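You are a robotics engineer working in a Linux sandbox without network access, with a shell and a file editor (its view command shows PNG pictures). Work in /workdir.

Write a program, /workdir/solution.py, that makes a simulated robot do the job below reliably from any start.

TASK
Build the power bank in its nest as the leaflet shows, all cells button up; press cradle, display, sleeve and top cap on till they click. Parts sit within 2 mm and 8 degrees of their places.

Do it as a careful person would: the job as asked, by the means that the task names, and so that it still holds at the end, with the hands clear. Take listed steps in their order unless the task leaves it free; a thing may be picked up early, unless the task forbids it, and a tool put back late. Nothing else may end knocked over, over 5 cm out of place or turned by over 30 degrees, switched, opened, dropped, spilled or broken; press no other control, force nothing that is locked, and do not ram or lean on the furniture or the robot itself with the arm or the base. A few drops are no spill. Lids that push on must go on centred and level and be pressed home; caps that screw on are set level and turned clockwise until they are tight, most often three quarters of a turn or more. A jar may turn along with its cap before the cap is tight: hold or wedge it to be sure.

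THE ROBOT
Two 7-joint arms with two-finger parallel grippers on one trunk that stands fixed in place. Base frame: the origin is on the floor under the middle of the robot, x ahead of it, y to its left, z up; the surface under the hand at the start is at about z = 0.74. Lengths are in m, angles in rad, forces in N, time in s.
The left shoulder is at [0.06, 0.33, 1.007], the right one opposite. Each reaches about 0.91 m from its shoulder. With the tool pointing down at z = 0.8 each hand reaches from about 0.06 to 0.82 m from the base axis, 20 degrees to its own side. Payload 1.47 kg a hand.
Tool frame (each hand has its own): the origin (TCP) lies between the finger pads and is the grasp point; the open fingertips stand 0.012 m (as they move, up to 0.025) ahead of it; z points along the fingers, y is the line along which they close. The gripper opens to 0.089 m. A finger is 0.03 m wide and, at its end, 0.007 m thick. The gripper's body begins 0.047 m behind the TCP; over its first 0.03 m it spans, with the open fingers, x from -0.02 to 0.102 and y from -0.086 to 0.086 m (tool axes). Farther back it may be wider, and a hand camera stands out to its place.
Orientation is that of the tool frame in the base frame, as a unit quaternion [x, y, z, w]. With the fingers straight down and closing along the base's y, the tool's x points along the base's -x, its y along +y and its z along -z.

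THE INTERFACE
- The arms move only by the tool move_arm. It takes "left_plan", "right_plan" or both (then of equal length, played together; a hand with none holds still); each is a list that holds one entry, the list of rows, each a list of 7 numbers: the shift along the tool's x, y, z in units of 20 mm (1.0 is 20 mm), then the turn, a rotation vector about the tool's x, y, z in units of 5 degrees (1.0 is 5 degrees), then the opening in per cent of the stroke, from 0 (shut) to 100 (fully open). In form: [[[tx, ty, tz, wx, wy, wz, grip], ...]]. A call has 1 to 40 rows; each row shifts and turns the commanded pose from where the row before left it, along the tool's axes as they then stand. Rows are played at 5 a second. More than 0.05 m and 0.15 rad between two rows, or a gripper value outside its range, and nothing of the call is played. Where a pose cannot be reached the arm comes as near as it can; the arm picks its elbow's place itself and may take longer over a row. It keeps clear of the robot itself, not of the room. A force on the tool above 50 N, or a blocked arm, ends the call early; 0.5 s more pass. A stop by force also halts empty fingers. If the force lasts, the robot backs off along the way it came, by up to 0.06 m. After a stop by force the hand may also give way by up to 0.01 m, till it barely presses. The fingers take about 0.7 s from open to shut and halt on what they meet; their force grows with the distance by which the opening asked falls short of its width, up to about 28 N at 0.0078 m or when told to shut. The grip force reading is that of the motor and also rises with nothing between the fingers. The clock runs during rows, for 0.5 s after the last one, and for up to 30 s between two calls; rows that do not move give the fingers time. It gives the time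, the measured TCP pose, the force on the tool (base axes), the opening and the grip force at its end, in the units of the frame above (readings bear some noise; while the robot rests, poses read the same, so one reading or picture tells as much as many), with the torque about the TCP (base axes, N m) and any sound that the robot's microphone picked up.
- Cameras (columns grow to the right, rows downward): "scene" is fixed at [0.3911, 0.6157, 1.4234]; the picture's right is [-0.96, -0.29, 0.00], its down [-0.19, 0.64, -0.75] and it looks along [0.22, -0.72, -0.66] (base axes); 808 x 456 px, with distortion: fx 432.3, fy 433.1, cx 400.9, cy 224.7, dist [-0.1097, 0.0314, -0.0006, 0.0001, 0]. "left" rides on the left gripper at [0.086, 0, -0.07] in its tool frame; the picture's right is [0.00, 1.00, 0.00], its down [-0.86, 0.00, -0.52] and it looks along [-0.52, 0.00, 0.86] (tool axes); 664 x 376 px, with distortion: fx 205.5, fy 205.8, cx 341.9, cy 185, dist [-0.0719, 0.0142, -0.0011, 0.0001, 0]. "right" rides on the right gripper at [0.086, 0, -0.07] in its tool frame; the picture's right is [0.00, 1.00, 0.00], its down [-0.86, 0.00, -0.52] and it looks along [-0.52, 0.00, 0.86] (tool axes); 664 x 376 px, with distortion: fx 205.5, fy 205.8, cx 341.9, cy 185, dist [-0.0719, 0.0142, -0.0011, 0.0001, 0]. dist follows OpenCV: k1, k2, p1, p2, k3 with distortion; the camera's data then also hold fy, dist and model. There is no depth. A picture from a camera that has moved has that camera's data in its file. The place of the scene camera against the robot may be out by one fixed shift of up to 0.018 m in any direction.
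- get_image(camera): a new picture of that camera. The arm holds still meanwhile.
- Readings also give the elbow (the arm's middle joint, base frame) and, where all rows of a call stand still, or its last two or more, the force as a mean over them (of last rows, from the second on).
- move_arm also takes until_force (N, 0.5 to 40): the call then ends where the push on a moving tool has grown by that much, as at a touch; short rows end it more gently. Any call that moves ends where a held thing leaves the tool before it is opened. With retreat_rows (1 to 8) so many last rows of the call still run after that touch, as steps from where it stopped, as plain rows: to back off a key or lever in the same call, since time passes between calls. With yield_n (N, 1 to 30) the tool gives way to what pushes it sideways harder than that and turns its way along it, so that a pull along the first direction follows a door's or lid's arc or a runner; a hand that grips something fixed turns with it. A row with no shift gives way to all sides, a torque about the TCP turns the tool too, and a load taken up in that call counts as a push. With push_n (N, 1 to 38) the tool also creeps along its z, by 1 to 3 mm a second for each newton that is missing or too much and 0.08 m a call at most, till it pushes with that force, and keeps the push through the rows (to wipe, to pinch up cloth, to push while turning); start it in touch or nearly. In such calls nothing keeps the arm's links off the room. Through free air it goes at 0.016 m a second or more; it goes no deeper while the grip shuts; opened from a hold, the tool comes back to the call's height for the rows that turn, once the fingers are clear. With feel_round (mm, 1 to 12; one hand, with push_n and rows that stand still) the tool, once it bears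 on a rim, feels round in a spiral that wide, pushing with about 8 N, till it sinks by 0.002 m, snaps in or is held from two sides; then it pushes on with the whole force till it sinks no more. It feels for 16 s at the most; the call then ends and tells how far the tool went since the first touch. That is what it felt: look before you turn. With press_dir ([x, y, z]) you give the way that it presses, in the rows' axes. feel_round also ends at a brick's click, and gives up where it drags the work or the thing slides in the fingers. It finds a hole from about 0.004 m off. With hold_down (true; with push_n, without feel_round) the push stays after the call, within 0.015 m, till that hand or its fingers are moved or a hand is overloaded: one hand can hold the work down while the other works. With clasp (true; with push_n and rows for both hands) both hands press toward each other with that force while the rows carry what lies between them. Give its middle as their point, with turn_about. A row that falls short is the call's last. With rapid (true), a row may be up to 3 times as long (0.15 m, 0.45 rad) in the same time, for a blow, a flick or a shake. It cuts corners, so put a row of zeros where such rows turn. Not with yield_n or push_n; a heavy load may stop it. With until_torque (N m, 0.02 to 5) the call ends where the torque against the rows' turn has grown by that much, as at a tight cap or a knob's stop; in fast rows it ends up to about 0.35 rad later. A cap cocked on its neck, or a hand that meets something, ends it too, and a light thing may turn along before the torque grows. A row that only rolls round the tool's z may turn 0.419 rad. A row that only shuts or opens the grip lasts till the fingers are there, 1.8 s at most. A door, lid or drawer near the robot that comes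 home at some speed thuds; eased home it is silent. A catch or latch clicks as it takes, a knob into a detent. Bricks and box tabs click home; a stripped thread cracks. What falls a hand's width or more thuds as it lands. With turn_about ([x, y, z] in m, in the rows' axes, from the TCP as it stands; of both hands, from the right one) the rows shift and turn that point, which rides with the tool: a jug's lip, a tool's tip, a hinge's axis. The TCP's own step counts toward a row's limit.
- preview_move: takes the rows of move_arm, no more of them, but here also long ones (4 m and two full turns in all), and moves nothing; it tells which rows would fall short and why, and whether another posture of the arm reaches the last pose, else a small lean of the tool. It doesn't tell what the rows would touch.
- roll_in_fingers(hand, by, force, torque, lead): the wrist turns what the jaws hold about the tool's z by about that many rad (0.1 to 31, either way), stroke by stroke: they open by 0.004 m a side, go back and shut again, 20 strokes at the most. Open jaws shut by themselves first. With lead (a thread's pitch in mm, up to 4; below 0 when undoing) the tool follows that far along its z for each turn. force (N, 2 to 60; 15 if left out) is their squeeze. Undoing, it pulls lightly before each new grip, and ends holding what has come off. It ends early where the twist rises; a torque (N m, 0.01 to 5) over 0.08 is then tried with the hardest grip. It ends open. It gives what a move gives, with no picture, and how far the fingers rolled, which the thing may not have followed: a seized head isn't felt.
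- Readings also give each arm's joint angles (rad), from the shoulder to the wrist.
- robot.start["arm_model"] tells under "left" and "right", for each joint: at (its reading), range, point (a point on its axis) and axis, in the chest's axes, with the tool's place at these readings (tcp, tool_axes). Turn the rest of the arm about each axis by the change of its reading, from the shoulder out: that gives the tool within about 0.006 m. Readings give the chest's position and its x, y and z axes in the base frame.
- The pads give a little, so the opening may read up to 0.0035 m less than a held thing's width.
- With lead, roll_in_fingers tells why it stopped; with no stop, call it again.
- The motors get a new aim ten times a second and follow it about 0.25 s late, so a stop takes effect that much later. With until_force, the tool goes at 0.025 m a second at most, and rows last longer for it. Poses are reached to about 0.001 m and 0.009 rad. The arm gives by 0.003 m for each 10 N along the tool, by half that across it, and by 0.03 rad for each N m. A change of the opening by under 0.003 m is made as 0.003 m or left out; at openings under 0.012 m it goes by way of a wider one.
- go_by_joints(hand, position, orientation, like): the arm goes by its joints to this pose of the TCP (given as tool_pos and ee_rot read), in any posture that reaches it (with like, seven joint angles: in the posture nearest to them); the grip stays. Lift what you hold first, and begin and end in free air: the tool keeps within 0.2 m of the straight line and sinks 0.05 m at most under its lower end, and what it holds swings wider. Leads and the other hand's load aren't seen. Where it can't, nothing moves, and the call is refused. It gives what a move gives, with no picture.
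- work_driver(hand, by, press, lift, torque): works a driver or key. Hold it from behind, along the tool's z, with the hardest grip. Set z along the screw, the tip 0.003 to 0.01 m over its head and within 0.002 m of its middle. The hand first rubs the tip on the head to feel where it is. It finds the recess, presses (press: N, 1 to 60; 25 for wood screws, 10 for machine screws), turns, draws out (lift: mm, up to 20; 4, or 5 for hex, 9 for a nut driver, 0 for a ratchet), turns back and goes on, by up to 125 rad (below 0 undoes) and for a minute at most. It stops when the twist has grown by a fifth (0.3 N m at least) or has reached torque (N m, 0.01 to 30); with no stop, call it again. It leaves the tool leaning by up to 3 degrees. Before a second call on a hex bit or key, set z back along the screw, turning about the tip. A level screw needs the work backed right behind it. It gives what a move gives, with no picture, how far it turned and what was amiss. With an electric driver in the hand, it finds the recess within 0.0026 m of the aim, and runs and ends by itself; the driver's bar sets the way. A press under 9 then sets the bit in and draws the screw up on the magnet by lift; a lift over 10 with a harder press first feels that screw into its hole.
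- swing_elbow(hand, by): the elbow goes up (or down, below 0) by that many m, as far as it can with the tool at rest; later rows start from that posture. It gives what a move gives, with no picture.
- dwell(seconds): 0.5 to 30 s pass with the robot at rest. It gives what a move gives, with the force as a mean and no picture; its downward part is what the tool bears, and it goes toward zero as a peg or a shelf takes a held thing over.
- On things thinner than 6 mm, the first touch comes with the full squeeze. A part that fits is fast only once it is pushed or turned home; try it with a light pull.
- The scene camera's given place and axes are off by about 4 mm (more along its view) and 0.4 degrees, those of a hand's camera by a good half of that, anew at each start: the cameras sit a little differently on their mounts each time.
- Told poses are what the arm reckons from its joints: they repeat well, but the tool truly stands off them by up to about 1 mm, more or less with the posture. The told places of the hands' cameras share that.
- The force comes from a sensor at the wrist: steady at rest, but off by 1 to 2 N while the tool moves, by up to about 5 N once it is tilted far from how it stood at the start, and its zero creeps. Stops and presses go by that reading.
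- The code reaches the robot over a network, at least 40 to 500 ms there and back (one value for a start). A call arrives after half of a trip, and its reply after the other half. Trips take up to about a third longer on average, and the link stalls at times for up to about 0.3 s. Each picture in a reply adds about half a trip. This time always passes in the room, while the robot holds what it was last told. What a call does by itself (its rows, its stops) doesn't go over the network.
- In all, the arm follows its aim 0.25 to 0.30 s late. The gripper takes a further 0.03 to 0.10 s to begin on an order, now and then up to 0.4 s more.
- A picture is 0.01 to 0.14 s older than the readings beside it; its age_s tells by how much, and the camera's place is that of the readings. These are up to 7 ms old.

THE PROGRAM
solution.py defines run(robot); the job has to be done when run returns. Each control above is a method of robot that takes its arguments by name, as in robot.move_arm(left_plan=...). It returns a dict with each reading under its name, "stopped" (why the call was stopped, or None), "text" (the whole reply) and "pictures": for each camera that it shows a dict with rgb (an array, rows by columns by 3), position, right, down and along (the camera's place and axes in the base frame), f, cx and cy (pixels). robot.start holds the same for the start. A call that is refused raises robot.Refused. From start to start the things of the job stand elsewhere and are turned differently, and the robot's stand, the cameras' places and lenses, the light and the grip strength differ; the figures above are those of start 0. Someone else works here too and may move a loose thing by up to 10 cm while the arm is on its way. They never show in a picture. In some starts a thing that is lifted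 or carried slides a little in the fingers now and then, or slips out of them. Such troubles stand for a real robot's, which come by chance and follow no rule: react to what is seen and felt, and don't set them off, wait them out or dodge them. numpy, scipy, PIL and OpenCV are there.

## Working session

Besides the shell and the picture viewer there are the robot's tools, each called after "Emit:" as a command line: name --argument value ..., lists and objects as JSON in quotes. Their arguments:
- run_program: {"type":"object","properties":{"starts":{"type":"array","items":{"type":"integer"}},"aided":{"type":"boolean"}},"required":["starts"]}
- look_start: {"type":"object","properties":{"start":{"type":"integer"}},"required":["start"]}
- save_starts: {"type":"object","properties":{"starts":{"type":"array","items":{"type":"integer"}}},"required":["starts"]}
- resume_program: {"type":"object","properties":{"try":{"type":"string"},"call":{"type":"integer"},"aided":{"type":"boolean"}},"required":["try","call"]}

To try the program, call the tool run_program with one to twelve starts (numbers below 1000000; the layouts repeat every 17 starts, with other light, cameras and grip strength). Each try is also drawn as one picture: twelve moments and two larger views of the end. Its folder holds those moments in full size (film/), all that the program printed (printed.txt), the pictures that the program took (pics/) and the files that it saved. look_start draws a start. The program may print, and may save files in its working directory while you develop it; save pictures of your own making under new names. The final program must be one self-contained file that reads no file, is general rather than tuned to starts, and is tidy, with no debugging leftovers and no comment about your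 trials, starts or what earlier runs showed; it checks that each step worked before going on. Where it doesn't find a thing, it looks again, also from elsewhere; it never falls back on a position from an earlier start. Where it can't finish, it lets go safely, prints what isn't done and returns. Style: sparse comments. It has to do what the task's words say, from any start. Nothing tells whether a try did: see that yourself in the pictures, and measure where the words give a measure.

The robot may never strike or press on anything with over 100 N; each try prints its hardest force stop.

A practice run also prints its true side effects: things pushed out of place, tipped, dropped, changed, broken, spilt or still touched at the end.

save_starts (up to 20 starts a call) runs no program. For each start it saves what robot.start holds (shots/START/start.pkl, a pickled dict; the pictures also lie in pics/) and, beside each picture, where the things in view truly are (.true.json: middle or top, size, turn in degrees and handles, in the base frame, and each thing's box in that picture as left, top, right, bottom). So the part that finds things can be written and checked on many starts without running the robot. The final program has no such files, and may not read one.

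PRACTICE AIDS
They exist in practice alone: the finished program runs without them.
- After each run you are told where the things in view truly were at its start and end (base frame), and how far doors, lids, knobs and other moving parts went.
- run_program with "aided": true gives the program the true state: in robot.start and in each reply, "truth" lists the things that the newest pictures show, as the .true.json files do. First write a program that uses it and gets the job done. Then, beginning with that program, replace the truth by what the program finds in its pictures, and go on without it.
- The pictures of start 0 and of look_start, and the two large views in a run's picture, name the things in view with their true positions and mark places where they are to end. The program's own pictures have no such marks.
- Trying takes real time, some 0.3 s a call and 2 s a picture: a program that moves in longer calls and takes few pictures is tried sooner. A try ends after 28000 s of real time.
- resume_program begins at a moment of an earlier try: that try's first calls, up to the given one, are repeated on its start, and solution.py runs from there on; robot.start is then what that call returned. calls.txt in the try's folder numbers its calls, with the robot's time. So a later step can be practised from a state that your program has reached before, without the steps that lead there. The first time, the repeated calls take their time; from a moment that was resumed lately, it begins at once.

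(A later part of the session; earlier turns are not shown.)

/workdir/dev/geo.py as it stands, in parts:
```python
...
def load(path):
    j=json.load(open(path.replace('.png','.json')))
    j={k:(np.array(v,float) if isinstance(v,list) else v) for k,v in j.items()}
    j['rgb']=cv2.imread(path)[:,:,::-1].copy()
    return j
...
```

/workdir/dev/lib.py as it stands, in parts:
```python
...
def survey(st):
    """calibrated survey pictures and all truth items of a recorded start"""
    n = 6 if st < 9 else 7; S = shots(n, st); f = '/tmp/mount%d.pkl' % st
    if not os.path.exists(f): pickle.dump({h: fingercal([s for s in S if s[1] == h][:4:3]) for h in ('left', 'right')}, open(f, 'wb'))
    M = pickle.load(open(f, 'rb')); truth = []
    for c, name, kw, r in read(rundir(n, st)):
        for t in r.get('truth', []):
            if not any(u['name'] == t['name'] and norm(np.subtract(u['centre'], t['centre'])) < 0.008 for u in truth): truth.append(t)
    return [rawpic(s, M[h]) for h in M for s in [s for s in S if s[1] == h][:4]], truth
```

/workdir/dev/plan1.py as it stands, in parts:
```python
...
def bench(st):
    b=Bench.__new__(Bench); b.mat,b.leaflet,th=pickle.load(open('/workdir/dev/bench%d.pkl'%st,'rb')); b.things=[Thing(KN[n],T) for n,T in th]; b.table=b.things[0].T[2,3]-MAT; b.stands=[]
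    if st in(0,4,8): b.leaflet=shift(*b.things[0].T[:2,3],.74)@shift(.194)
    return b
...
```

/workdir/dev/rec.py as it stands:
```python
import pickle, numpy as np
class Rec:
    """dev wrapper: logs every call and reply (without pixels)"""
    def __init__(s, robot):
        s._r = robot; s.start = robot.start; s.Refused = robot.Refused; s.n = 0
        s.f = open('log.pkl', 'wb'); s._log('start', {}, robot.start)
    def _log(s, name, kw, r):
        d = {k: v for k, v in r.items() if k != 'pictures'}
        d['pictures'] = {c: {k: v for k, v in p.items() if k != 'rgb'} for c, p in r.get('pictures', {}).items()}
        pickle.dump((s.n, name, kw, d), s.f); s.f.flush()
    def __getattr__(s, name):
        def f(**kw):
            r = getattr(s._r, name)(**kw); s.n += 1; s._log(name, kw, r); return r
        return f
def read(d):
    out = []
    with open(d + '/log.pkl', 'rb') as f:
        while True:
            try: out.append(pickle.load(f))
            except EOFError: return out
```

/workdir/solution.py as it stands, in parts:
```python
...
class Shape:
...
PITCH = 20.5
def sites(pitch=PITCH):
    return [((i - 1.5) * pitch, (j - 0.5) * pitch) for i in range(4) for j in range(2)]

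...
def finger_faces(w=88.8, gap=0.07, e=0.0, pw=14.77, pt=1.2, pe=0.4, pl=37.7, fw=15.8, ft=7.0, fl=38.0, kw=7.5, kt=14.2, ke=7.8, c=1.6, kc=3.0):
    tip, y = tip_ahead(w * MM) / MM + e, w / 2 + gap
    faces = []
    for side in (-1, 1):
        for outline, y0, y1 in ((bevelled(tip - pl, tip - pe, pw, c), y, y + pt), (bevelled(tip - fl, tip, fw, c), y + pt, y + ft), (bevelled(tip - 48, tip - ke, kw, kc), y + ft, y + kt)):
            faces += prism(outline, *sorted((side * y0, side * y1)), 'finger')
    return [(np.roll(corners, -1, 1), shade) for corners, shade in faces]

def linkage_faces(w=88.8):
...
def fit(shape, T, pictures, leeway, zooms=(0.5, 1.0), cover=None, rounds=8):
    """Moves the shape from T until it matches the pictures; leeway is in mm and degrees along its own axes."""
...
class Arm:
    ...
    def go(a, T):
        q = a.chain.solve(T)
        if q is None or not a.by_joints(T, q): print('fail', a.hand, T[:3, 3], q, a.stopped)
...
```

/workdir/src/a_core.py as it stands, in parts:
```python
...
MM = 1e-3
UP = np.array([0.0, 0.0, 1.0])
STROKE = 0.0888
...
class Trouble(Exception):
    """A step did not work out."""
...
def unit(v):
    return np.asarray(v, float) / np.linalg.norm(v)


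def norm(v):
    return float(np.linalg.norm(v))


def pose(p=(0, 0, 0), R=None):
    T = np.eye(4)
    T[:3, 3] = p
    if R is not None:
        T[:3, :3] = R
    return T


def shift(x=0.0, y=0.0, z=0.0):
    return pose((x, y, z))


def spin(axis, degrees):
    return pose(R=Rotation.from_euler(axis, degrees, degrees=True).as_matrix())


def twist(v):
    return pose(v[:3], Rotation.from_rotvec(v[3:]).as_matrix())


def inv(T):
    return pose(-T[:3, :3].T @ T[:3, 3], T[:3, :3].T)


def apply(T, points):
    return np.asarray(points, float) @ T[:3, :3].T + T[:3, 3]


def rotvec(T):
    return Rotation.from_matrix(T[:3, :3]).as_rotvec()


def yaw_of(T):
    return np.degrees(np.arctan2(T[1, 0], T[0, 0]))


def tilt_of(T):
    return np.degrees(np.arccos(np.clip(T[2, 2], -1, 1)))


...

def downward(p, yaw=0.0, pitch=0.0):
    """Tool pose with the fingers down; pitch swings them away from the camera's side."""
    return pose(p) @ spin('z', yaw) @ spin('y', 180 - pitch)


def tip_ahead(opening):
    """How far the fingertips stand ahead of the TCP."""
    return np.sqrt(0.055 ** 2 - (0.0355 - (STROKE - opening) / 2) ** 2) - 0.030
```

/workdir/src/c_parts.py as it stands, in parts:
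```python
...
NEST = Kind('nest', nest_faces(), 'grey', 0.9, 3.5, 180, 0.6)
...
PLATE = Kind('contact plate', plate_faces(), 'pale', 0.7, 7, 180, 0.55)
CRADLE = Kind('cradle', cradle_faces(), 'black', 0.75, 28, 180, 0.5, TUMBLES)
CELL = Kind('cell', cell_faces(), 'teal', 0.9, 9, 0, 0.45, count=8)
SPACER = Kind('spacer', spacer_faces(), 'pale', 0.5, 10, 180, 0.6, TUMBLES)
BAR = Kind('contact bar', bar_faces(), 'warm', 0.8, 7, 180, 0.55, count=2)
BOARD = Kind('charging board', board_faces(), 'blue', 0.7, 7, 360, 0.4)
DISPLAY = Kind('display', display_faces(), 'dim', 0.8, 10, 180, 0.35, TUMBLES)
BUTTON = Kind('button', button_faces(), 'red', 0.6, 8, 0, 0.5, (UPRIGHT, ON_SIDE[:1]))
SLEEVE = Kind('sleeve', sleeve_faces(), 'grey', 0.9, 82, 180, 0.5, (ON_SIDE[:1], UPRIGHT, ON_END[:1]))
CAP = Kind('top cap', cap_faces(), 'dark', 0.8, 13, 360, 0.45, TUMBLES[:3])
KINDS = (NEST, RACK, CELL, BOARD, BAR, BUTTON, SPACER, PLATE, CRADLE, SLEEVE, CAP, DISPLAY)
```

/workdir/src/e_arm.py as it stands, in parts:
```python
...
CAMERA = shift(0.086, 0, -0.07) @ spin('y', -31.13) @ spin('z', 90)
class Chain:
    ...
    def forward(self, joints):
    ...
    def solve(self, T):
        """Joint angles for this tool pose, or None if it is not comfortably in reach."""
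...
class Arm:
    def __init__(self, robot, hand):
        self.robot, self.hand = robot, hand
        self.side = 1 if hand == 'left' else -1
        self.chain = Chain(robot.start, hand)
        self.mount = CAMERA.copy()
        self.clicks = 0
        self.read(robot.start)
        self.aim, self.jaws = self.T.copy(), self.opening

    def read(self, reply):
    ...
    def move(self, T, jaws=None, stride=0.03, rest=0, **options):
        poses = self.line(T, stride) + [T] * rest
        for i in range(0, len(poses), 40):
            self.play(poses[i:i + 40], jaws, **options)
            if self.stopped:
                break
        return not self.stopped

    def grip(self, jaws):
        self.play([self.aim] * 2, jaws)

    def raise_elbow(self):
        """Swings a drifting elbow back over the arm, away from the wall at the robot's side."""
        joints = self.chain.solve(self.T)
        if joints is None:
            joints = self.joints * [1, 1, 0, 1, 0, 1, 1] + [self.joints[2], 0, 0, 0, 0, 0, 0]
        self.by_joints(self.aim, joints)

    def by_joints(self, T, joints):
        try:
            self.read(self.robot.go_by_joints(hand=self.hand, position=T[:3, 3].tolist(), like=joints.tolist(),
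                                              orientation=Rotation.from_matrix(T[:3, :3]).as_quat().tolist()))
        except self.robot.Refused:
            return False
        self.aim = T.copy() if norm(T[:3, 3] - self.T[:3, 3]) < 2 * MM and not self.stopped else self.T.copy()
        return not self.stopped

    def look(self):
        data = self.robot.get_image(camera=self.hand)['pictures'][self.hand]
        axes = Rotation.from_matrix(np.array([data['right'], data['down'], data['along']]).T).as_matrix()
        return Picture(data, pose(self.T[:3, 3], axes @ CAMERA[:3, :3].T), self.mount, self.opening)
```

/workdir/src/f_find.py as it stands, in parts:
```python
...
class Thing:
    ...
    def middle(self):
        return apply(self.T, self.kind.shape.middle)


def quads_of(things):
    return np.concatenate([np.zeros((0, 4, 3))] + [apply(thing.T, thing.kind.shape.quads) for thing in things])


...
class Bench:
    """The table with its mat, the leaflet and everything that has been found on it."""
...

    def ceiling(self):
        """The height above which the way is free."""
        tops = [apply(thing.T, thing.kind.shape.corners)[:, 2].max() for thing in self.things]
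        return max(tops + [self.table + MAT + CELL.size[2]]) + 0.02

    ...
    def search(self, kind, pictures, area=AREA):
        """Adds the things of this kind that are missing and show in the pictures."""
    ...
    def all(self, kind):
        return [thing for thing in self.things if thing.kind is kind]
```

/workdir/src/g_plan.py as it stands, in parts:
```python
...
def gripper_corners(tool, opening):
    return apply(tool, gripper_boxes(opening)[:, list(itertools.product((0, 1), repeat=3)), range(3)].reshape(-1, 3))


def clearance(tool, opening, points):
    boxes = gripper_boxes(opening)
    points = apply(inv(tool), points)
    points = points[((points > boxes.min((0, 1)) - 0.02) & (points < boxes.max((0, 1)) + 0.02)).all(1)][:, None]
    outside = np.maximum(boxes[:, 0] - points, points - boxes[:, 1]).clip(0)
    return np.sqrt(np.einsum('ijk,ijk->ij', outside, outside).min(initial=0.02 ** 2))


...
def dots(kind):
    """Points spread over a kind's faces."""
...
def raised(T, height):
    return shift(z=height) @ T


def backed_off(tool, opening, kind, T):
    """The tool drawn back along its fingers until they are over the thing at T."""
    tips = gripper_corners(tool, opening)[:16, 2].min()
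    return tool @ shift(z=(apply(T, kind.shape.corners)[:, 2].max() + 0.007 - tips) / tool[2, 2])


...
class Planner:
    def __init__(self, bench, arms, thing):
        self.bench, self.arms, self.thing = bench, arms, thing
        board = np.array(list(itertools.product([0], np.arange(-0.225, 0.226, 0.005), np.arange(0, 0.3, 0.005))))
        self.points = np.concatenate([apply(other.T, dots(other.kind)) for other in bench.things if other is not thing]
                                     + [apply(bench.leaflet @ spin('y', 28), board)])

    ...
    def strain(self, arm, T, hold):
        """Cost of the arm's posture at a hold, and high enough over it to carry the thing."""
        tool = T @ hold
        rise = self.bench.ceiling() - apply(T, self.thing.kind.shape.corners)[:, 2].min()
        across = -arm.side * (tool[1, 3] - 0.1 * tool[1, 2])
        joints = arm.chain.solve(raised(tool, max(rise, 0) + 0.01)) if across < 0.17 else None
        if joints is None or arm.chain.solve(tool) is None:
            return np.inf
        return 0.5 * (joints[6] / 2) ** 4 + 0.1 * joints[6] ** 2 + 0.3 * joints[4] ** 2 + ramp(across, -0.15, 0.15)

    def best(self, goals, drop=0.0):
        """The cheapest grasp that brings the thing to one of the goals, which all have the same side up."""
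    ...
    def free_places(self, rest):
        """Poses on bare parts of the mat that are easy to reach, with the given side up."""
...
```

```bash
cd /workdir && cat > src/h_build.py <<'E'


# ---------------------------------------------------------------- the job

# Where each part goes (mm, in the frame of what it sits on), how far above that it first meets a rim,
# and from how high it may be let slide home.
Step = collections.namedtuple('Step', 'kind support place lead drop click')
STEPS = [Step(PLATE, NEST, (0, 0, 9.8), 4.5, 2.5, False),
         Step(CRADLE, NEST, (0, 0, 11.6), 3, 0, True),
         *[Step(CELL, CRADLE, (x, y, 1.4), 27, 15, False) for x, y in sites()],
         Step(SPACER, CRADLE, (0, 0, 58.4), 8, 0, False),
         *[Step(BAR, SPACER, (0, y, 8), 2.5, 0, False) for y in (PITCH / 2, -PITCH / 2)],
         Step(BOARD, SPACER, (0, 0, 16.5), 3.5, 0, False),
         Step(DISPLAY, BOARD, (6, 0, 1.7), 2, 0, True),
         Step(BUTTON, BOARD, (28.7, 0, 1.7), 2, 0, False),
         Step(SLEEVE, NEST, (0, 0, 9.8), 82, 0, True),
         Step(CAP, NEST, (0, 0, 87.9), 4, 0, True)]
UNITS = np.repeat([MM, np.pi / 180], 3)


def offsets(T):
    """A small displacement in mm and degrees."""
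    return np.r_[T[:3, 3], rotvec(T)] / UNITS


class Builder:
    def __init__(self, robot):
        self.arms = [Arm(robot, 'left'), Arm(robot, 'right')]
        self.bench, self.stack, self.parked = None, [], set()

    # ---- moving about

    def lowest(self, arm, tool):
        points = gripper_corners(tool, arm.opening)
        if arm.load:
            points = np.r_[points, apply(tool @ arm.held, arm.load.kind.shape.corners)]
        return points[:, 2].min()

    def clear_of_all(self, arm, tool):
        ceiling = self.bench.ceiling(arm.load) if self.bench else 0.85
        return raised(tool, max(0, ceiling - self.lowest(arm, tool)))

    def travel(self, arm, tool):
        """Goes over everything to this pose, or to as far above it as is safe."""
        other = self.arms[arm is self.arms[0]]
        if other not in self.parked:
            self.park(other)
        self.parked.discard(arm)
        self.fly(arm, tool)

    def park(self, arm):
        self.fly(arm, downward((0.33, 0.33 * arm.side, 1.0), 100 * arm.side))
        self.parked.add(arm)

    def fly(self, arm, tool):
        start, end = self.clear_of_all(arm, arm.aim), self.clear_of_all(arm, tool)
        joints, first = arm.chain.solve(end), arm.chain.solve(start)
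        if joints is None:
            raise Trouble('a pose is out of reach')
        sag = 0
        if first is not None:
            way = [arm.chain.forward(first + share * (joints - first))[0] for share in np.linspace(0, 1, 9)]
            sag = max(0, max(self.clear_of_all(arm, T)[2, 3] - T[2, 3] for T in way) - 0.005)
        if start[2, 3] + sag > arm.aim[2, 3] + 0.003:
            arm.go(raised(start, sag))
        if norm(rotvec(inv(start) @ end)) > 0.3 or norm(end[:3, 3] - start[:3, 3]) > 0.12 or abs(arm.joints[2]) > 0.15:
            if not arm.by_joints(raised(end, sag), joints):
                raise Trouble(f'the {arm.hand} arm was held up')
        if norm(offsets(inv(arm.aim) @ end)) > 0.5:
            arm.go(end)

    # ---- looking

    def survey(self):
        pictures = []
        for arm in self.arms:
            for x, y, pitch in ((0.42, 0.3, -10), (0.66, 0.3, -15), (0.66, 0.1, -15), (0.42, 0.1, -10)):
                self.travel(arm, downward((x, y * arm.side, 0.92), 180, pitch))
                arm.grip(STROKE)
                pictures.append(arm.look())
        return pictures

    def calibrate(self, arm, pictures, nest_views=()):
        """Finds how the camera sits on its mount, from the open fingers and from opposite views of the nest."""
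        fingers, seen = [], []
        for picture in pictures:
            whole, picture.hand = picture.hand, apply(picture.tool, Shape(linkage_faces(picture.opening / MM)).quads)
            match = fit(Shape(finger_faces(picture.opening / MM)), picture.tool, [picture], (4, 4, 4, 0.3, 0.3, 0.3))
            fingers.append(offsets(CAMERA @ inv(picture.frame) @ match.T))
            picture.hand = whole
        for picture in nest_views:
            seen.append(CAMERA @ inv(picture.frame) @ self.observe(self.stack[0], [picture], (3, 3, 3, 1, 1, 1)).T)
        fingers = twist(np.median(fingers, 0) * UNITS)

        def misfit(x):
            error = twist(x * UNITS)
            nests = [picture.tool @ error @ T for picture, T in zip(nest_views, seen)]
            return np.concatenate([x / (3, 3, 3, 0.2, 0.2, 0.2), offsets(error @ fingers) / (0.12, 0.04, 0.15, 0.12, 0.3, 0.1)]
                                  + [offsets(inv(a) @ b) / (0.15, 0.15, 1, 0.4, 0.4, 1) for a, b in zip(nests, nests[1:])])

        result = least_squares(misfit, np.zeros(6))
        log('calibrate', arm.hand, result.x, result.fun[6:], [offsets(inv(self.stack[0].T) @ p.tool @ arm.mount @ inv(CAMERA) @ T) for p, T in zip(nest_views, seen)])
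        arm.mount = twist(result.x * UNITS) @ CAMERA
        for picture in (*pictures, *nest_views):
            picture.frame = picture.tool @ arm.mount

    def take_stock(self):
        pictures = self.survey()
        own = dict(zip(self.arms, (pictures[:4], pictures[4:])))
        for arm in self.arms:
            self.calibrate(arm, own[arm])
        self.bench = Bench(pictures)
        for kind in KINDS:
            self.bench.search(kind, pictures)
        self.stack = self.bench.all(NEST)
        self.bench.stands = [apply(thing.T, dots(kind)) for kind in (PLATE, BAR, BOARD) for thing in self.bench.all(kind)]
        for arm in self.arms[::-1]:
            views = []
            for yaw in (90, 270):
                self.travel(arm, downward(self.stack[0].T[:3, 3] + 0.1 * UP, yaw) @ shift(-0.05))
                arm.grip(STROKE)
                views.append(arm.look())
            self.calibrate(arm, own[arm], views)

    def observe(self, thing, pictures, leeway, zooms=(0.5, 1.0)):
        near = [other for other in self.bench.things if other is not thing and norm(other.middle - thing.middle) < 0.16]
        return fit(thing.kind.shape, thing.T, pictures, leeway, zooms, quads_of(near))

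    def sight_stack(self, arm, tool):
        """Looks down on the nest from beside this tool pose and corrects where it all stands."""
        top = max(apply(thing.T, thing.kind.shape.corners)[:, 2].max() for thing in self.stack)
        self.travel(arm, self.viewpoint(arm, tool, np.r_[self.stack[0].T[:2, 3], top], 0.15))
        picture = arm.look()
        if arm.load:
            self.check_load(arm, picture)
        nest = self.stack[0].T
        whole = Shape([(corners, f'{i}{shade}') for thing in self.stack for i in [KINDS.index(thing.kind)] for corners, (_, shade)
                       in zip(apply(inv(nest) @ thing.T, thing.kind.shape.quads) / MM, thing.kind.shape.faces)])
        others = [thing for thing in self.bench.things if thing not in self.stack and norm(thing.middle - nest[:3, 3]) < 0.25]
        match = fit(whole, nest, [picture], (2, 2, 1, 0.03, 0.03, 0.5), (0.4, 1.0), quads_of(others), 5)
        log('stack', arm.hand, round(match.score, 2), offsets(inv(nest) @ match.T), match.T[:3, 3] / MM)
        for thing in self.stack:
            thing.T = match.T @ inv(nest) @ thing.T
        return picture

    def viewpoint(self, arm, tool, point, distance):
        """A pose turned like the tool from which the camera looks steeply down on the point."""
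        for slant, height in ((0.35, 1), (0.7, 1), (1.0, 1), (1.0, 0.8), (0.0, 1), (0.0, 0.8)):
            ray = unit(slant * (tool @ CAMERA)[:3, 2] + (1 - slant) * tool[:3, 2])
            view = tool.copy()
            view[:3, 3] += point - height * distance * ray - (tool @ CAMERA)[:3, 3]
            view[:3, 3] += ray / ray[2] * (self.clear_of_all(arm, view)[2, 3] - view[2, 3])
            if arm.chain.solve(view) is not None:
                return view
        return tool

    def check_load(self, arm, picture):
        thing = arm.load
        thing.T = picture.tool @ arm.held
        axes = np.abs(arm.held[:3, :3].T)
        match = self.observe(thing, [picture], np.r_[axes @ (3, 1, 3), axes @ (0.5, 3, 0.5)])
        log('in hand', thing.kind.name, round(match.score, 2), offsets(inv(picture.tool) @ match.T @ inv(arm.held)), round(arm.opening / MM, 1))

    # ---- handling

    def pick(self, thing, grasp):
        arm, kind = grasp.arm, thing.kind
        top = np.r_[thing.middle[:2], apply(thing.T, kind.shape.corners)[:, 2].max()]
        self.travel(arm, self.viewpoint(arm, thing.T @ grasp.hold, top, 0.12))
        arm.grip(grasp.opening)
        for leeway in ((4, 4, 1, 0.3, 0.3, 4), (2, 2, 0.3, 0.1, 0.1, 2)):
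            match = self.observe(thing, [arm.look()], np.multiply(leeway, (1, 1, 1, 1, 1, kind.period > 0)))
            log('sight', kind.name, round(match.score, 2), offsets(inv(thing.T @ grasp.hold) @ match.T @ grasp.hold), match.T[:3, 3] / MM, tilt_of(match.T).round(1))
            thing.T = levelled(match.T)
            arm.go(backed_off(thing.T @ grasp.hold, grasp.opening, kind, thing.T))
        arm.move(thing.T @ grasp.hold, stride=0.005, until_force=5)
        if arm.stopped:
            raise Trouble(f'the fingers met something beside the {kind.name}')
        arm.grip(0)
        arm.grip(0)
        log('gripped', round(arm.opening / MM, 1), offsets(inv(thing.T @ grasp.hold) @ arm.T), arm.force)
        if abs(arm.opening - grasp.width) > 1.5 * MM:
            raise Trouble(f'the {kind.name} was missed')
        miss = offsets(inv(thing.T @ grasp.hold) @ arm.T) * (1, 0, 1, 0, 1, 0)
        arm.load, arm.held = thing, inv(grasp.hold @ twist(miss * UNITS))

    def release(self, arm, gap):
        thing, arm.load = arm.load, None
        thing.T = arm.T @ arm.held
        arm.grip(arm.opening + gap)
        arm.grip(arm.jaws)
        arm.go(backed_off(arm.aim, arm.opening, thing.kind, thing.T))

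    def set_down(self, arm, goal):
        tool = goal @ inv(arm.held)
        self.travel(arm, tool)
        arm.move(raised(tool, 0.004), until_force=6)
        arm.move(raised(tool, -0.003), stride=0.7 * MM, until_force=1.5)
        log('set down', arm.stopped, offsets(inv(tool) @ arm.T), arm.force)
        self.release(arm, 0.011)

    def seat(self, step):
        support, = (thing for thing in self.stack if thing.kind is step.support)
        return support.T @ pose(np.multiply(step.place, MM))

    def insert(self, arm, step, turn):
        self.sight_stack(arm, self.seat(step) @ turn @ inv(arm.held))
        home = levelled(self.seat(step)) @ turn @ inv(arm.held)
        points = Planner(self.bench, self.arms, arm.load).points
        stop = next((h for h in range(int(step.drop)) if clearance(raised(home, h * MM), arm.opening + 0.004, points) > 1.5 * MM), step.drop)
        self.travel(arm, home)
        above = raised(home, (step.lead + 2) * MM)
        for attempt in range(4):
            arm.settle(above)
            log('above', (arm.T[:3, 3] - home[:3, 3]) / MM)
            if attempt == 0:
                self.check_load(arm, arm.look())
            entry = max(step.lead - 4, stop - 1.5)
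            arm.move(raised(home, entry * MM), stride=0.8 * MM, until_force=2.5)
            log('entry', bool(arm.stopped), (arm.T[:3, 3] - home[:3, 3]) / MM, arm.force, arm.clicks)
            if not arm.stopped and entry > stop - 1.5:
                arm.move(raised(home, max(stop, 3) * MM), stride=3 * MM, until_force=4)
                if not arm.stopped and stop < 3:
                    arm.move(raised(home, -2 * MM), stride=0.8 * MM, until_force=2.5)
                log('down', stop, bool(arm.stopped), (arm.T[:3, 3] - home[:3, 3]) / MM, arm.force, arm.clicks)
            if (arm.T[2, 3] - home[2, 3]) / MM < max(step.lead - 1.5, 1.2):
                break
        self.check_load(arm, arm.look())
        thing = arm.load
        self.release(arm, 0.004)
        thing.T = self.seat(step) @ turn
        self.stack.append(thing)
        return thing

    def press(self, arm, thing, force):
        top = apply(thing.T, (0, 0, thing.kind.size[2]))
        opening = 0.039 if thing.kind is SLEEVE else 0.0
        tool = downward(top + tip_ahead(opening) * UP, yaw_of(self.stack[0].T) + 90 + 90 * arm.side)
        self.travel(arm, tool)
        arm.go(raised(tool, 0.012), opening)
        arm.grip(opening)
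        arm.move(raised(tool, -0.003), stride=MM, until_force=2)
        log('touch', (arm.T[:3, 3] - tool[:3, 3]) / MM, arm.force, arm.clicks)
        clicks = arm.clicks
        while arm.force[2] < force and arm.clicks == clicks and arm.aim[2, 3] > tool[2, 3] - 0.016:
            arm.move(raised(arm.aim, -1.5 * MM), rest=1)
            log('  press', (arm.T[:3, 3] - tool[:3, 3]) / MM, arm.force, arm.clicks, arm.stopped)
        arm.go(raised(tool, 0.015))

    def inspect(self, arm, thing, step):
        picture = self.sight_stack(arm, downward((0, 0, 0), 90 * arm.side))
        match = self.observe(thing, [picture], (2, 2, 2, 1, 1, 2 * (thing.kind.period > 0)), (1.0,))
        log('inspect', thing.kind.name, round(match.score, 2), offsets(inv(thing.T) @ match.T))
        thing.T = thing.T @ twist(offsets(inv(thing.T) @ match.T) * (1, 1, 0, 0, 0, 1) * UNITS)

    def build(self, step):
        turns = [spin('z', yaw) for yaw in range(0, 360, step.kind.period or 45)]
        thing = min((thing for thing in self.bench.all(step.kind) if thing not in self.stack),
                    key=lambda thing: norm(thing.middle - self.stack[0].middle) + (tilt_of(thing.T) > 20))
        planner = Planner(self.bench, self.arms, thing)
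        grasp = planner.best([self.seat(step) @ turn for turn in turns], step.drop * MM)
        if not grasp:
            grasp = planner.best(planner.free_places(np.eye(4)))
            self.pick(thing, grasp)
            self.set_down(grasp.arm, grasp.goal)
            grasp = planner.best([self.seat(step) @ turn for turn in turns], step.drop * MM)
        turn = inv(self.seat(step)) @ grasp.goal
        log('grasp', grasp.arm.hand, round(grasp.cost, 1), grasp.hold[:3, 3] / MM, round(180 - tilt_of(grasp.hold)))
        self.pick(thing, grasp)
        self.insert(grasp.arm, step, turn)
        self.inspect(grasp.arm, thing, step)
        if step.click:
            self.press(grasp.arm, thing, 38)
            self.inspect(grasp.arm, thing, step)
E
python3 - <<'E'
s=open('/workdir/src/e_arm.py').read()
s=s.replace("""        self.clicks = 0
""","""        self.clicks, self.load, self.held = 0, None, None
""")
s=s.replace("""    def grip(self, jaws):""","""    def go(self, T, jaws=None):
        if not self.move(T, jaws):
            raise Trouble(f'the {self.hand} arm was stopped: {self.stopped}')

    def settle(self, T):
        \"\"\"Goes to T and nudges the aim, as the joints move in small steps, till the tool stands over it.\"\"\"
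        self.go(T)
        for nudge in range(5):
            error = (T[:3, 3] - self.T[:3, 3]) * (1, 1, 0)
            if norm(error) < 0.2 * MM:
                break
            self.go(pose(0.6 * error + (0.2 if nudge % 2 else -0.2) * MM * UP) @ self.aim)

    def grip(self, jaws):""")
a=s.index("    def raise_elbow"); b=s.index("    def by_joints")
s=s[:a]+s[b:]
open('/workdir/src/e_arm.py','w').write(s)
s=open('/workdir/src/a_core.py').read()
s=s.replace("def downward(","""def levelled(T, limit=2.5):
    \"\"\"T with the axis that is within `limit` degrees of the vertical made vertical.\"\"\"
    axis = T[:3, np.abs(T[2, :3]).argmax()]
    turn = np.cross(axis * np.sign(axis[2]), UP)
    return pose(T[:3, 3], Rotation.from_rotvec(turn).as_matrix() @ T[:3, :3]) if norm(turn) < np.radians(limit) else T


def downward(""")
open('/workdir/src/a_core.py','w').write(s)
s=open('/workdir/src/f_find.py').read()
s=s.replace("def ceiling(self):","def ceiling(self, carried):").replace("max() for thing in self.things]","max() for thing in self.things if thing is not carried]")
open('/workdir/src/f_find.py','w').write(s)
s=open('/workdir/src/g_plan.py').read()
s=s.replace("self.bench.ceiling() -","self.ceiling -").replace("self.bench, self.arms, self.thing = bench, arms, thing","self.bench, self.arms, self.thing, self.ceiling = bench, arms, thing, bench.ceiling(thing)")
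open('/workdir/src/g_plan.py','w').write(s)
s=open('/workdir/src/h_build.py').read()
s=s.replace("""            entry = max(step.lead - 4, stop - 1.5)
            arm.move(raised(home, entry * MM)""","""            entry = max(step.lead - 4, stop - 1.5)
            line = raised(arm.aim, home[2, 3] - arm.aim[2, 3])
            arm.move(raised(line, entry * MM)""").replace("raised(home, max(stop, 3) * MM)","raised(line, max(stop, 3) * MM)").replace("raised(home, -2 * MM)","raised(line, -2 * MM)")
open('/workdir/src/h_build.py','w').write(s)
E
cat > dev/hdr.py <<'E'

import sys, os, pickle, time, traceback; sys.path.insert(0, '/workdir/dev')
from rec import Rec
np.set_printoptions(precision=2, suppress=True, linewidth=250)
cv2.setNumThreads(1)
DEV = {}
def log(*a):
    with open('dev.txt', 'a') as f: print('%4d %5.0f' % (DEV['r'].n, time.process_time()), *a, file=f)
def save(b, i):
    ts = b.bench.things
    pickle.dump(dict(call=DEV['r'].n, i=i, bench={k: v for k, v in vars(b.bench).items() if k != 'things'}, things=[dict(vars(t), kind=t.kind.name) for t in ts], stack=[ts.index(t) for t in b.stack],
        arms=[dict(mount=a.mount, aim=a.aim, jaws=a.jaws, chain=vars(a.chain)) for a in b.arms], parked=[a in b.parked for a in b.arms]), open('state%d.pkl' % i, 'wb'))
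    log('======== STEP', i, STEPS[i].kind.name if i < len(STEPS) else 'end')
def restore(b, f):
    s = pickle.load(open(f, 'rb')); K = {k.name: k for k in KINDS}
    b.bench = Bench.__new__(Bench); vars(b.bench).update(s['bench']); b.bench.things = []
    for d in s['things']:
        t = Thing(K[d['kind']], d['T']); vars(t).update(dict(d, kind=t.kind)); b.bench.things.append(t)
    b.stack = [b.bench.things[i] for i in s['stack']]
    for a, d, p in zip(b.arms, s['arms'], s['parked']):
        a.mount, a.aim, a.jaws = d['mount'], d['aim'], d['jaws']; vars(a.chain).update(d['chain'])
        if p: b.parked.add(a)
    DEV['r'].n = s['call']
    return s['i']
_observe = Builder.observe
def observe(self, thing, pictures, *a, **k):
    m = _observe(self, thing, pictures, *a, **k)
    with open('obs.pkl', 'ab') as f: pickle.dump(dict(call=DEV['r'].n, kind=thing.kind.name, T0=thing.T, T=m.T, score=m.score, who=sys._getframe(1).f_code.co_name, mounts={a.hand: a.mount for a in self.arms}, others=[(t.kind.name, t.T) for t in self.bench.things if t is not thing]), f)
    return m
Builder.observe = observe
def begin(robot, state=None):
    if 'arm_model' not in robot.start: robot.start['arm_model'] = pickle.load(open('/workdir/shots/0/start.pkl', 'rb'))['arm_model']
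    DEV['r'] = robot = Rec(robot); b = Builder(robot)
    if state: return b, restore(b, state)
    b.take_stock(); return b, 0
E
cat > dev/mk.sh <<'E'
#!/bin/bash
# mk.sh [state file] [last step]
cd /workdir; cat src/*.py dev/hdr.py > solution.py
S=${1:-}; [ -n "$S" ] && S=/workdir/$S && python3 -c "import pickle;print('call',pickle.load(open('$S','rb'))['call'])"
cat >> solution.py <<F
def run(robot):
    b, first = begin(robot, '$S')
    try:
        for i in range(first, ${2:-18}):
            save(b, i); b.build(STEPS[i])
        save(b, i + 1)
    except Exception:
        log(traceback.format_exc()); print(traceback.format_exc()[-300:])
F
E
chmod +x dev/mk.sh; dev/mk.sh "" 4; env | grep -i thread
```

```text
(no output)
```

Emit:
run_program --starts '[2]' --aided true

```text
start 2: the program ran to its end; ended at 138 s after 67 calls; force stops 0; side effects: none; picture: runs/008_start2/film.png
truly, at the start (base frame, m): contact plate middle [0.495, 0.145, 0.755], turned -90.0 degrees; lithium cell middle [0.692, -0.018, 0.778], turned 59.0 degrees; lithium cell middle [0.638, -0.025, 0.778], turned -165.0 degrees; lithium cell middle [0.739, 0.033, 0.778], turned 79.0 degrees; lithium cell middle [0.655, -0.304, 0.778], turned 73.0 degrees; lithium cell middle [0.652, 0.022, 0.778], turned -6.0 degrees; lithium cell middle [0.578, -0.098, 0.778], turned -131.0 degrees; lithium cell middle [0.564, -0.142, 0.778], turned -80.0 degrees; lithium cell middle [0.698, -0.239, 0.778], turned -132.0 degrees; cell spacer middle [0.682, 0.112, 0.756], turned -171.0 degrees; contact bar middle [0.485, 0.27, 0.758], turned -90.0 degrees; contact bar middle [0.53, 0.27, 0.758], turned -90.0 degrees; charging board middle [0.6, 0.27, 0.76], turned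 -90.0 degrees; power button cap middle [0.7, 0.188, 0.751], turned -147.0 degrees; cell cradle middle [0.57, 0.145, 0.76], turned -90.0 degrees; charge display middle [0.555, 0.347, 0.751], turned -56.0 degrees
truly, at the end (base frame, m): contact plate middle [0.57, 0.013, 0.761], turned -90.0 degrees; lithium cell middle [0.692, -0.018, 0.778], turned 59.0 degrees; lithium cell middle [0.638, -0.025, 0.778], turned -165.0 degrees; lithium cell middle [0.739, 0.033, 0.778], turned 79.0 degrees; lithium cell middle [0.655, -0.304, 0.778], turned 73.0 degrees; lithium cell middle [0.652, 0.022, 0.778], turned -6.0 degrees; lithium cell middle [0.698, -0.239, 0.778], turned -132.0 degrees; cell spacer middle [0.682, 0.112, 0.756], turned -171.0 degrees; contact bar middle [0.485, 0.27, 0.758], turned -90.0 degrees; contact bar middle [0.53, 0.27, 0.758], turned -90.0 degrees; charging board middle [0.6, 0.27, 0.76], turned -90.0 degrees; power button cap middle [0.7, 0.188, 0.751], turned -147.0 degrees; cell cradle middle [0.57, 0.145, 0.76], turned -90.0 degrees; charge display middle [0.555, 0.347, 0.751], turned -56.0 degrees; metal sleeve middle [0.456, -0.215, 0.769], turned -121.0 degrees; top cap middle [0.343, 0.068, 0.746], turned 2.0 degrees
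S[i])
                ~~~~~~~^^^^^^^^^^
  File "solution.py", line 1287, in build
    self.pick(thing, grasp)
    ~~~~~~~~~^^^^^^^^^^^^^^
  File "solution.py", line 1189, in pick
    arm, kind = grasp.arm, thing.kind
                ^^^^^^^^^
AttributeError: 'NoneType' object has no attribute 'arm'
```

```bash
cd /workdir && cat $(ls -d runs/* | tail -1)/dev.txt
```

```text
  26     2 calibrate left [-1.21  0.16  4.83 -0.    0.11  0.07] [ 0.02 -0.   -0.08  0.   -0.86 -0.19] []
  26     3 calibrate right [-1.02  1.7   1.21 -0.03  0.02  0.03] [ 0.01 -0.01 -0.02  0.1  -0.17 -0.07] []
  32    30 calibrate right [-1.08  1.69  1.22  0.   -0.05  0.02] [-0.48 -0.07 -0.02  0.4  -0.42 -0.19  0.31 -0.11  0.1  -0.15  0.89  0.03] [array([-0.45,  0.19, -0.22,  0.87,  0.22, -0.1 ]), array([-0.03,  0.03, -0.12,  0.74,  0.42, -0.07])]
  39    32 calibrate left [-1.21  0.17  4.84 -0.    0.28  0.11] [-0.12  0.17 -0.08 -0.28 -0.51  0.09  0.09  0.32  0.05 -1.    1.45  0.01] [array([ 0.27,  0.59, -0.57,  1.05, -0.24, -0.1 ]), array([-0.25,  0.74, -0.51,  0.65,  0.67, -0.08])]
  39    32 ======== STEP 0 contact plate
  39    32 grasp left 1.3 [-0.    0.   22.63] 0
  42    32 sight contact plate 0.72 [-0.76  0.02  1.12  0.15  0.79  0.11] [494.44 145.77 751.53] 0.8
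  44    33 sight contact plate 0.71 [-0.13 -0.64 -0.55 -0.02  0.11  0.03] [495.07 145.85 752.08] 0.1
  48    33 gripped 38.4 [ 0.05 -0.43 -0.4  -0.16  0.    0.11] [-0.1 -0.3  0. ]
  51    33 in hand contact plate 0.58 [ 0.32  0.19 -0.42  0.72  0.13  0.28] 38.4
  51    33 stack left 0.83 [-1.13  0.56 -0.36  0.24 -0.04 -0.15] [569.73  14.29 745.3 ]
  58    33 above [-0.37 -1.09  6.37]
  59    33 in hand contact plate 0.56 [ 0.25  0.22 -0.31  0.69 -0.08  0.21] 38.4
  60    33 entry True [-0.37 -0.39  2.67] [ 0.  -0.1  0.2] 0
  61    33 in hand contact plate 0.55 [ 0.27  0.21 -0.35  0.7  -0.06  0.2 ] 38.4
  67    34 stack left 0.66 [ 0.48  1.33 -0.31  0.02 -0.09 -0.01] [568.41  14.77 744.98]
  67    34 inspect contact plate 0.46 [-1.88  0.23  3.93 -0.27  0.37 -0.37]
  67    34 ======== STEP 1 cradle
  67    34 Traceback (most recent call last):
  File "solution.py", line 1337, in run
    save(b, i); b.build(STEPS[i])
                ~~~~~~~^^^^^^^^^^
  File "solution.py", line 1287, in build
    self.pick(thing, grasp)
    ~~~~~~~~~^^^^^^^^^^^^^^
  File "solution.py", line 1189, in pick
    arm, kind = grasp.arm, thing.kind
                ^^^^^^^^^
AttributeError: 'NoneType' object has no attribute 'arm'
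```

```bash
cd /workdir && cat > dev/calls.py <<'E'
import sys,glob,re; sys.path.insert(0,'/workdir/dev')
from rec import read
import numpy as np
np.set_printoptions(precision=3,suppress=True,linewidth=250)
d=glob.glob('/workdir/runs/'+sys.argv[1])[0]; L=read(d); a,b=int(sys.argv[2]),int(sys.argv[3])
for c,n,kw,r in L[1:]:
    if a<=c<=b:
        h=kw.get('hand') or kw.get('camera') or ('left' if 'left_plan' in kw else 'right')
        if n=='get_image': print(c,'pic',h); continue
        rows=np.array(kw[h+'_plan'][0]) if n=='move_arm' else None
        snd=[l for l in r['text'].split('\n') if not re.match(r'(t:|left_|right_|chest|(left|right) joints allow)',l)]
        print(c,r['t'],h[0],n[:4],'' if rows is None else '%dx %s g%.1f'%(len(rows),(rows[:,:3].sum(0)*20).round(2),rows[-1,6]*.888),{k:v for k,v in kw.items() if k in('until_force','push_n','feel_round','yield_n')} or '',(np.array(r[h+'_tool_pos'])*1e3).round(1),r[h+'_contact_force'],'w%.1f'%(r[h+'_opening']*1e3),np.degrees(r[h+'_joint angles']).round(1) if len(sys.argv)>4 else '',' | '.join(snd)[:int(__import__('os').environ.get('W',110))])
E
W=400 python3 dev/calls.py '008*' 44 64 j
```

```text
44 pic left
45 110.3 l move 1x [-0.08 -0.63 -0.55] g49.4  [495.2 146.2 785.3] [-0.3, -0.1, -0.2] w48.8 [ 20.5  17.6   2.4 127.8  -1.1  34.6 -66.1] 
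46 111.8 l move 3x [ 0.   -0.   10.25] g49.4 {'until_force': 5} [495.6 145.7 775.1] [-0.1, -0.2, 0.0] w48.8 [ 20.5  19.1   2.4 127.9  -1.3  33.1 -66. ] 
47 113.9 l move 2x [0. 0. 0.] g0.0  [495.5 145.8 775.1] [-0.1, -0.2, 0.1] w38.4 [ 20.4  19.1   2.4 127.9  -1.3  33.1 -66.2] 
48 115.1 l move 2x [0. 0. 0.] g0.0  [495.5 145.8 775.1] [-0.1, -0.3, 0.0] w38.4 [ 20.4  19.1   2.4 127.9  -1.3  33.1 -66.2] 
49 116.6 l move 3x [  0.     0.   -80.12] g0.0  [494.4 145.9 854.2] [-0.5, -0.4, -0.5] w38.4 [ 19.8   9.3   3.2 125.5  -0.6  45.4 -66.7] 
50 118.2 l move 4x [ 76.22 -74.16  -0.19] g0.0  [568.9  68.8 855.1] [-0.2, 0.1, -0.3] w38.4 [ 23.5  25.8   4.4 101.7  -3.2  52.1 -60.7] 
51 pic left
52 120.3 l move 2x [55.45 -0.38  0.15] g0.0  [569.5  14.3 855.2] [0.1, 0.0, -0.4] w38.4 [ 27.2  31.3   5.6  93.   -3.7  55.9 -56. ] 
53 121.8 l move 3x [-0.   0.  70.2] g0.0  [569.4  14.4 784.7] [-0.2, 0.0, -0.3] w38.4 [ 27.2  37.5   5.5  95.5  -4.7  47.2 -55.3] 
54 122.8 l move 1x [ 0.13 -0.16  0.2 ] g0.0  [569.4  14.4 784.6] [-0.3, -0.1, -0.3] w38.4 [ 27.2  37.6   5.5  95.4  -4.7  47.3 -55.3] 
55 123.9 l move 1x [ 0.13 -0.16 -0.2 ] g0.0  [569.4  14.4 784.6] [-0.3, -0.2, -0.3] w38.4 [ 27.2  37.5   5.5  95.4  -4.7  47.3 -55.3] 
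56 125.0 l move 1x [ 0.13 -0.16  0.2 ] g0.0  [570.4  14.6 784.5] [0.0, -0.3, -0.3] w38.4 [ 27.1  37.7   5.5  95.2  -4.7  47.4 -55.4] 
57 126.2 l move 1x [ 0.25  0.44 -0.2 ] g0.0  [570.2  14.4 784.6] [-0.2, -0.1, -0.3] w38.4 [ 27.2  37.7   5.5  95.2  -4.7  47.3 -55.4] 
58 127.2 l move 1x [0.13 0.32 0.2 ] g0.0  [569.3  13.1 784.5] [-0.1, -0.1, -0.3] w38.4 [ 27.3  37.7   5.5  95.3  -4.7  47.3 -55.2] 
59 pic left
60 130.1 l move 7x [-0.   0.   5.3] g0.0 {'until_force': 2.5} [569.3  13.8 780.8] [0.0, -0.1, 0.2] w38.4 [ 27.2  38.    5.5  95.4  -4.8  46.9 -55.2] stopped in row 7 (left hand): the force on the tool changed by as much as was asked; the commanded pose now lies on the row's line, as far along as the tool got
61 pic left
62 132.2 l move 2x [0. 0. 0.] g42.4  [569.3  13.8 780.8] [-0.1, 0.0, -0.3] w42.3 [ 27.2  38.    5.5  95.4  -4.8  46.9 -55.2] 
63 133.5 l move 2x [0. 0. 0.] g42.4  [569.3  13.8 780.8] [0.0, 0.0, -0.2] w42.3 [ 27.2  38.    5.5  95.4  -4.8  46.9 -55.2] 
64 134.5 l move 1x [ -0.     0.   -10.91] g42.4  [569.   14.1 791.7] [-0.3, -0.1, -0.4] w42.3 [ 27.1  36.8   5.7  95.4  -4.7  48.  -55.3] 
```

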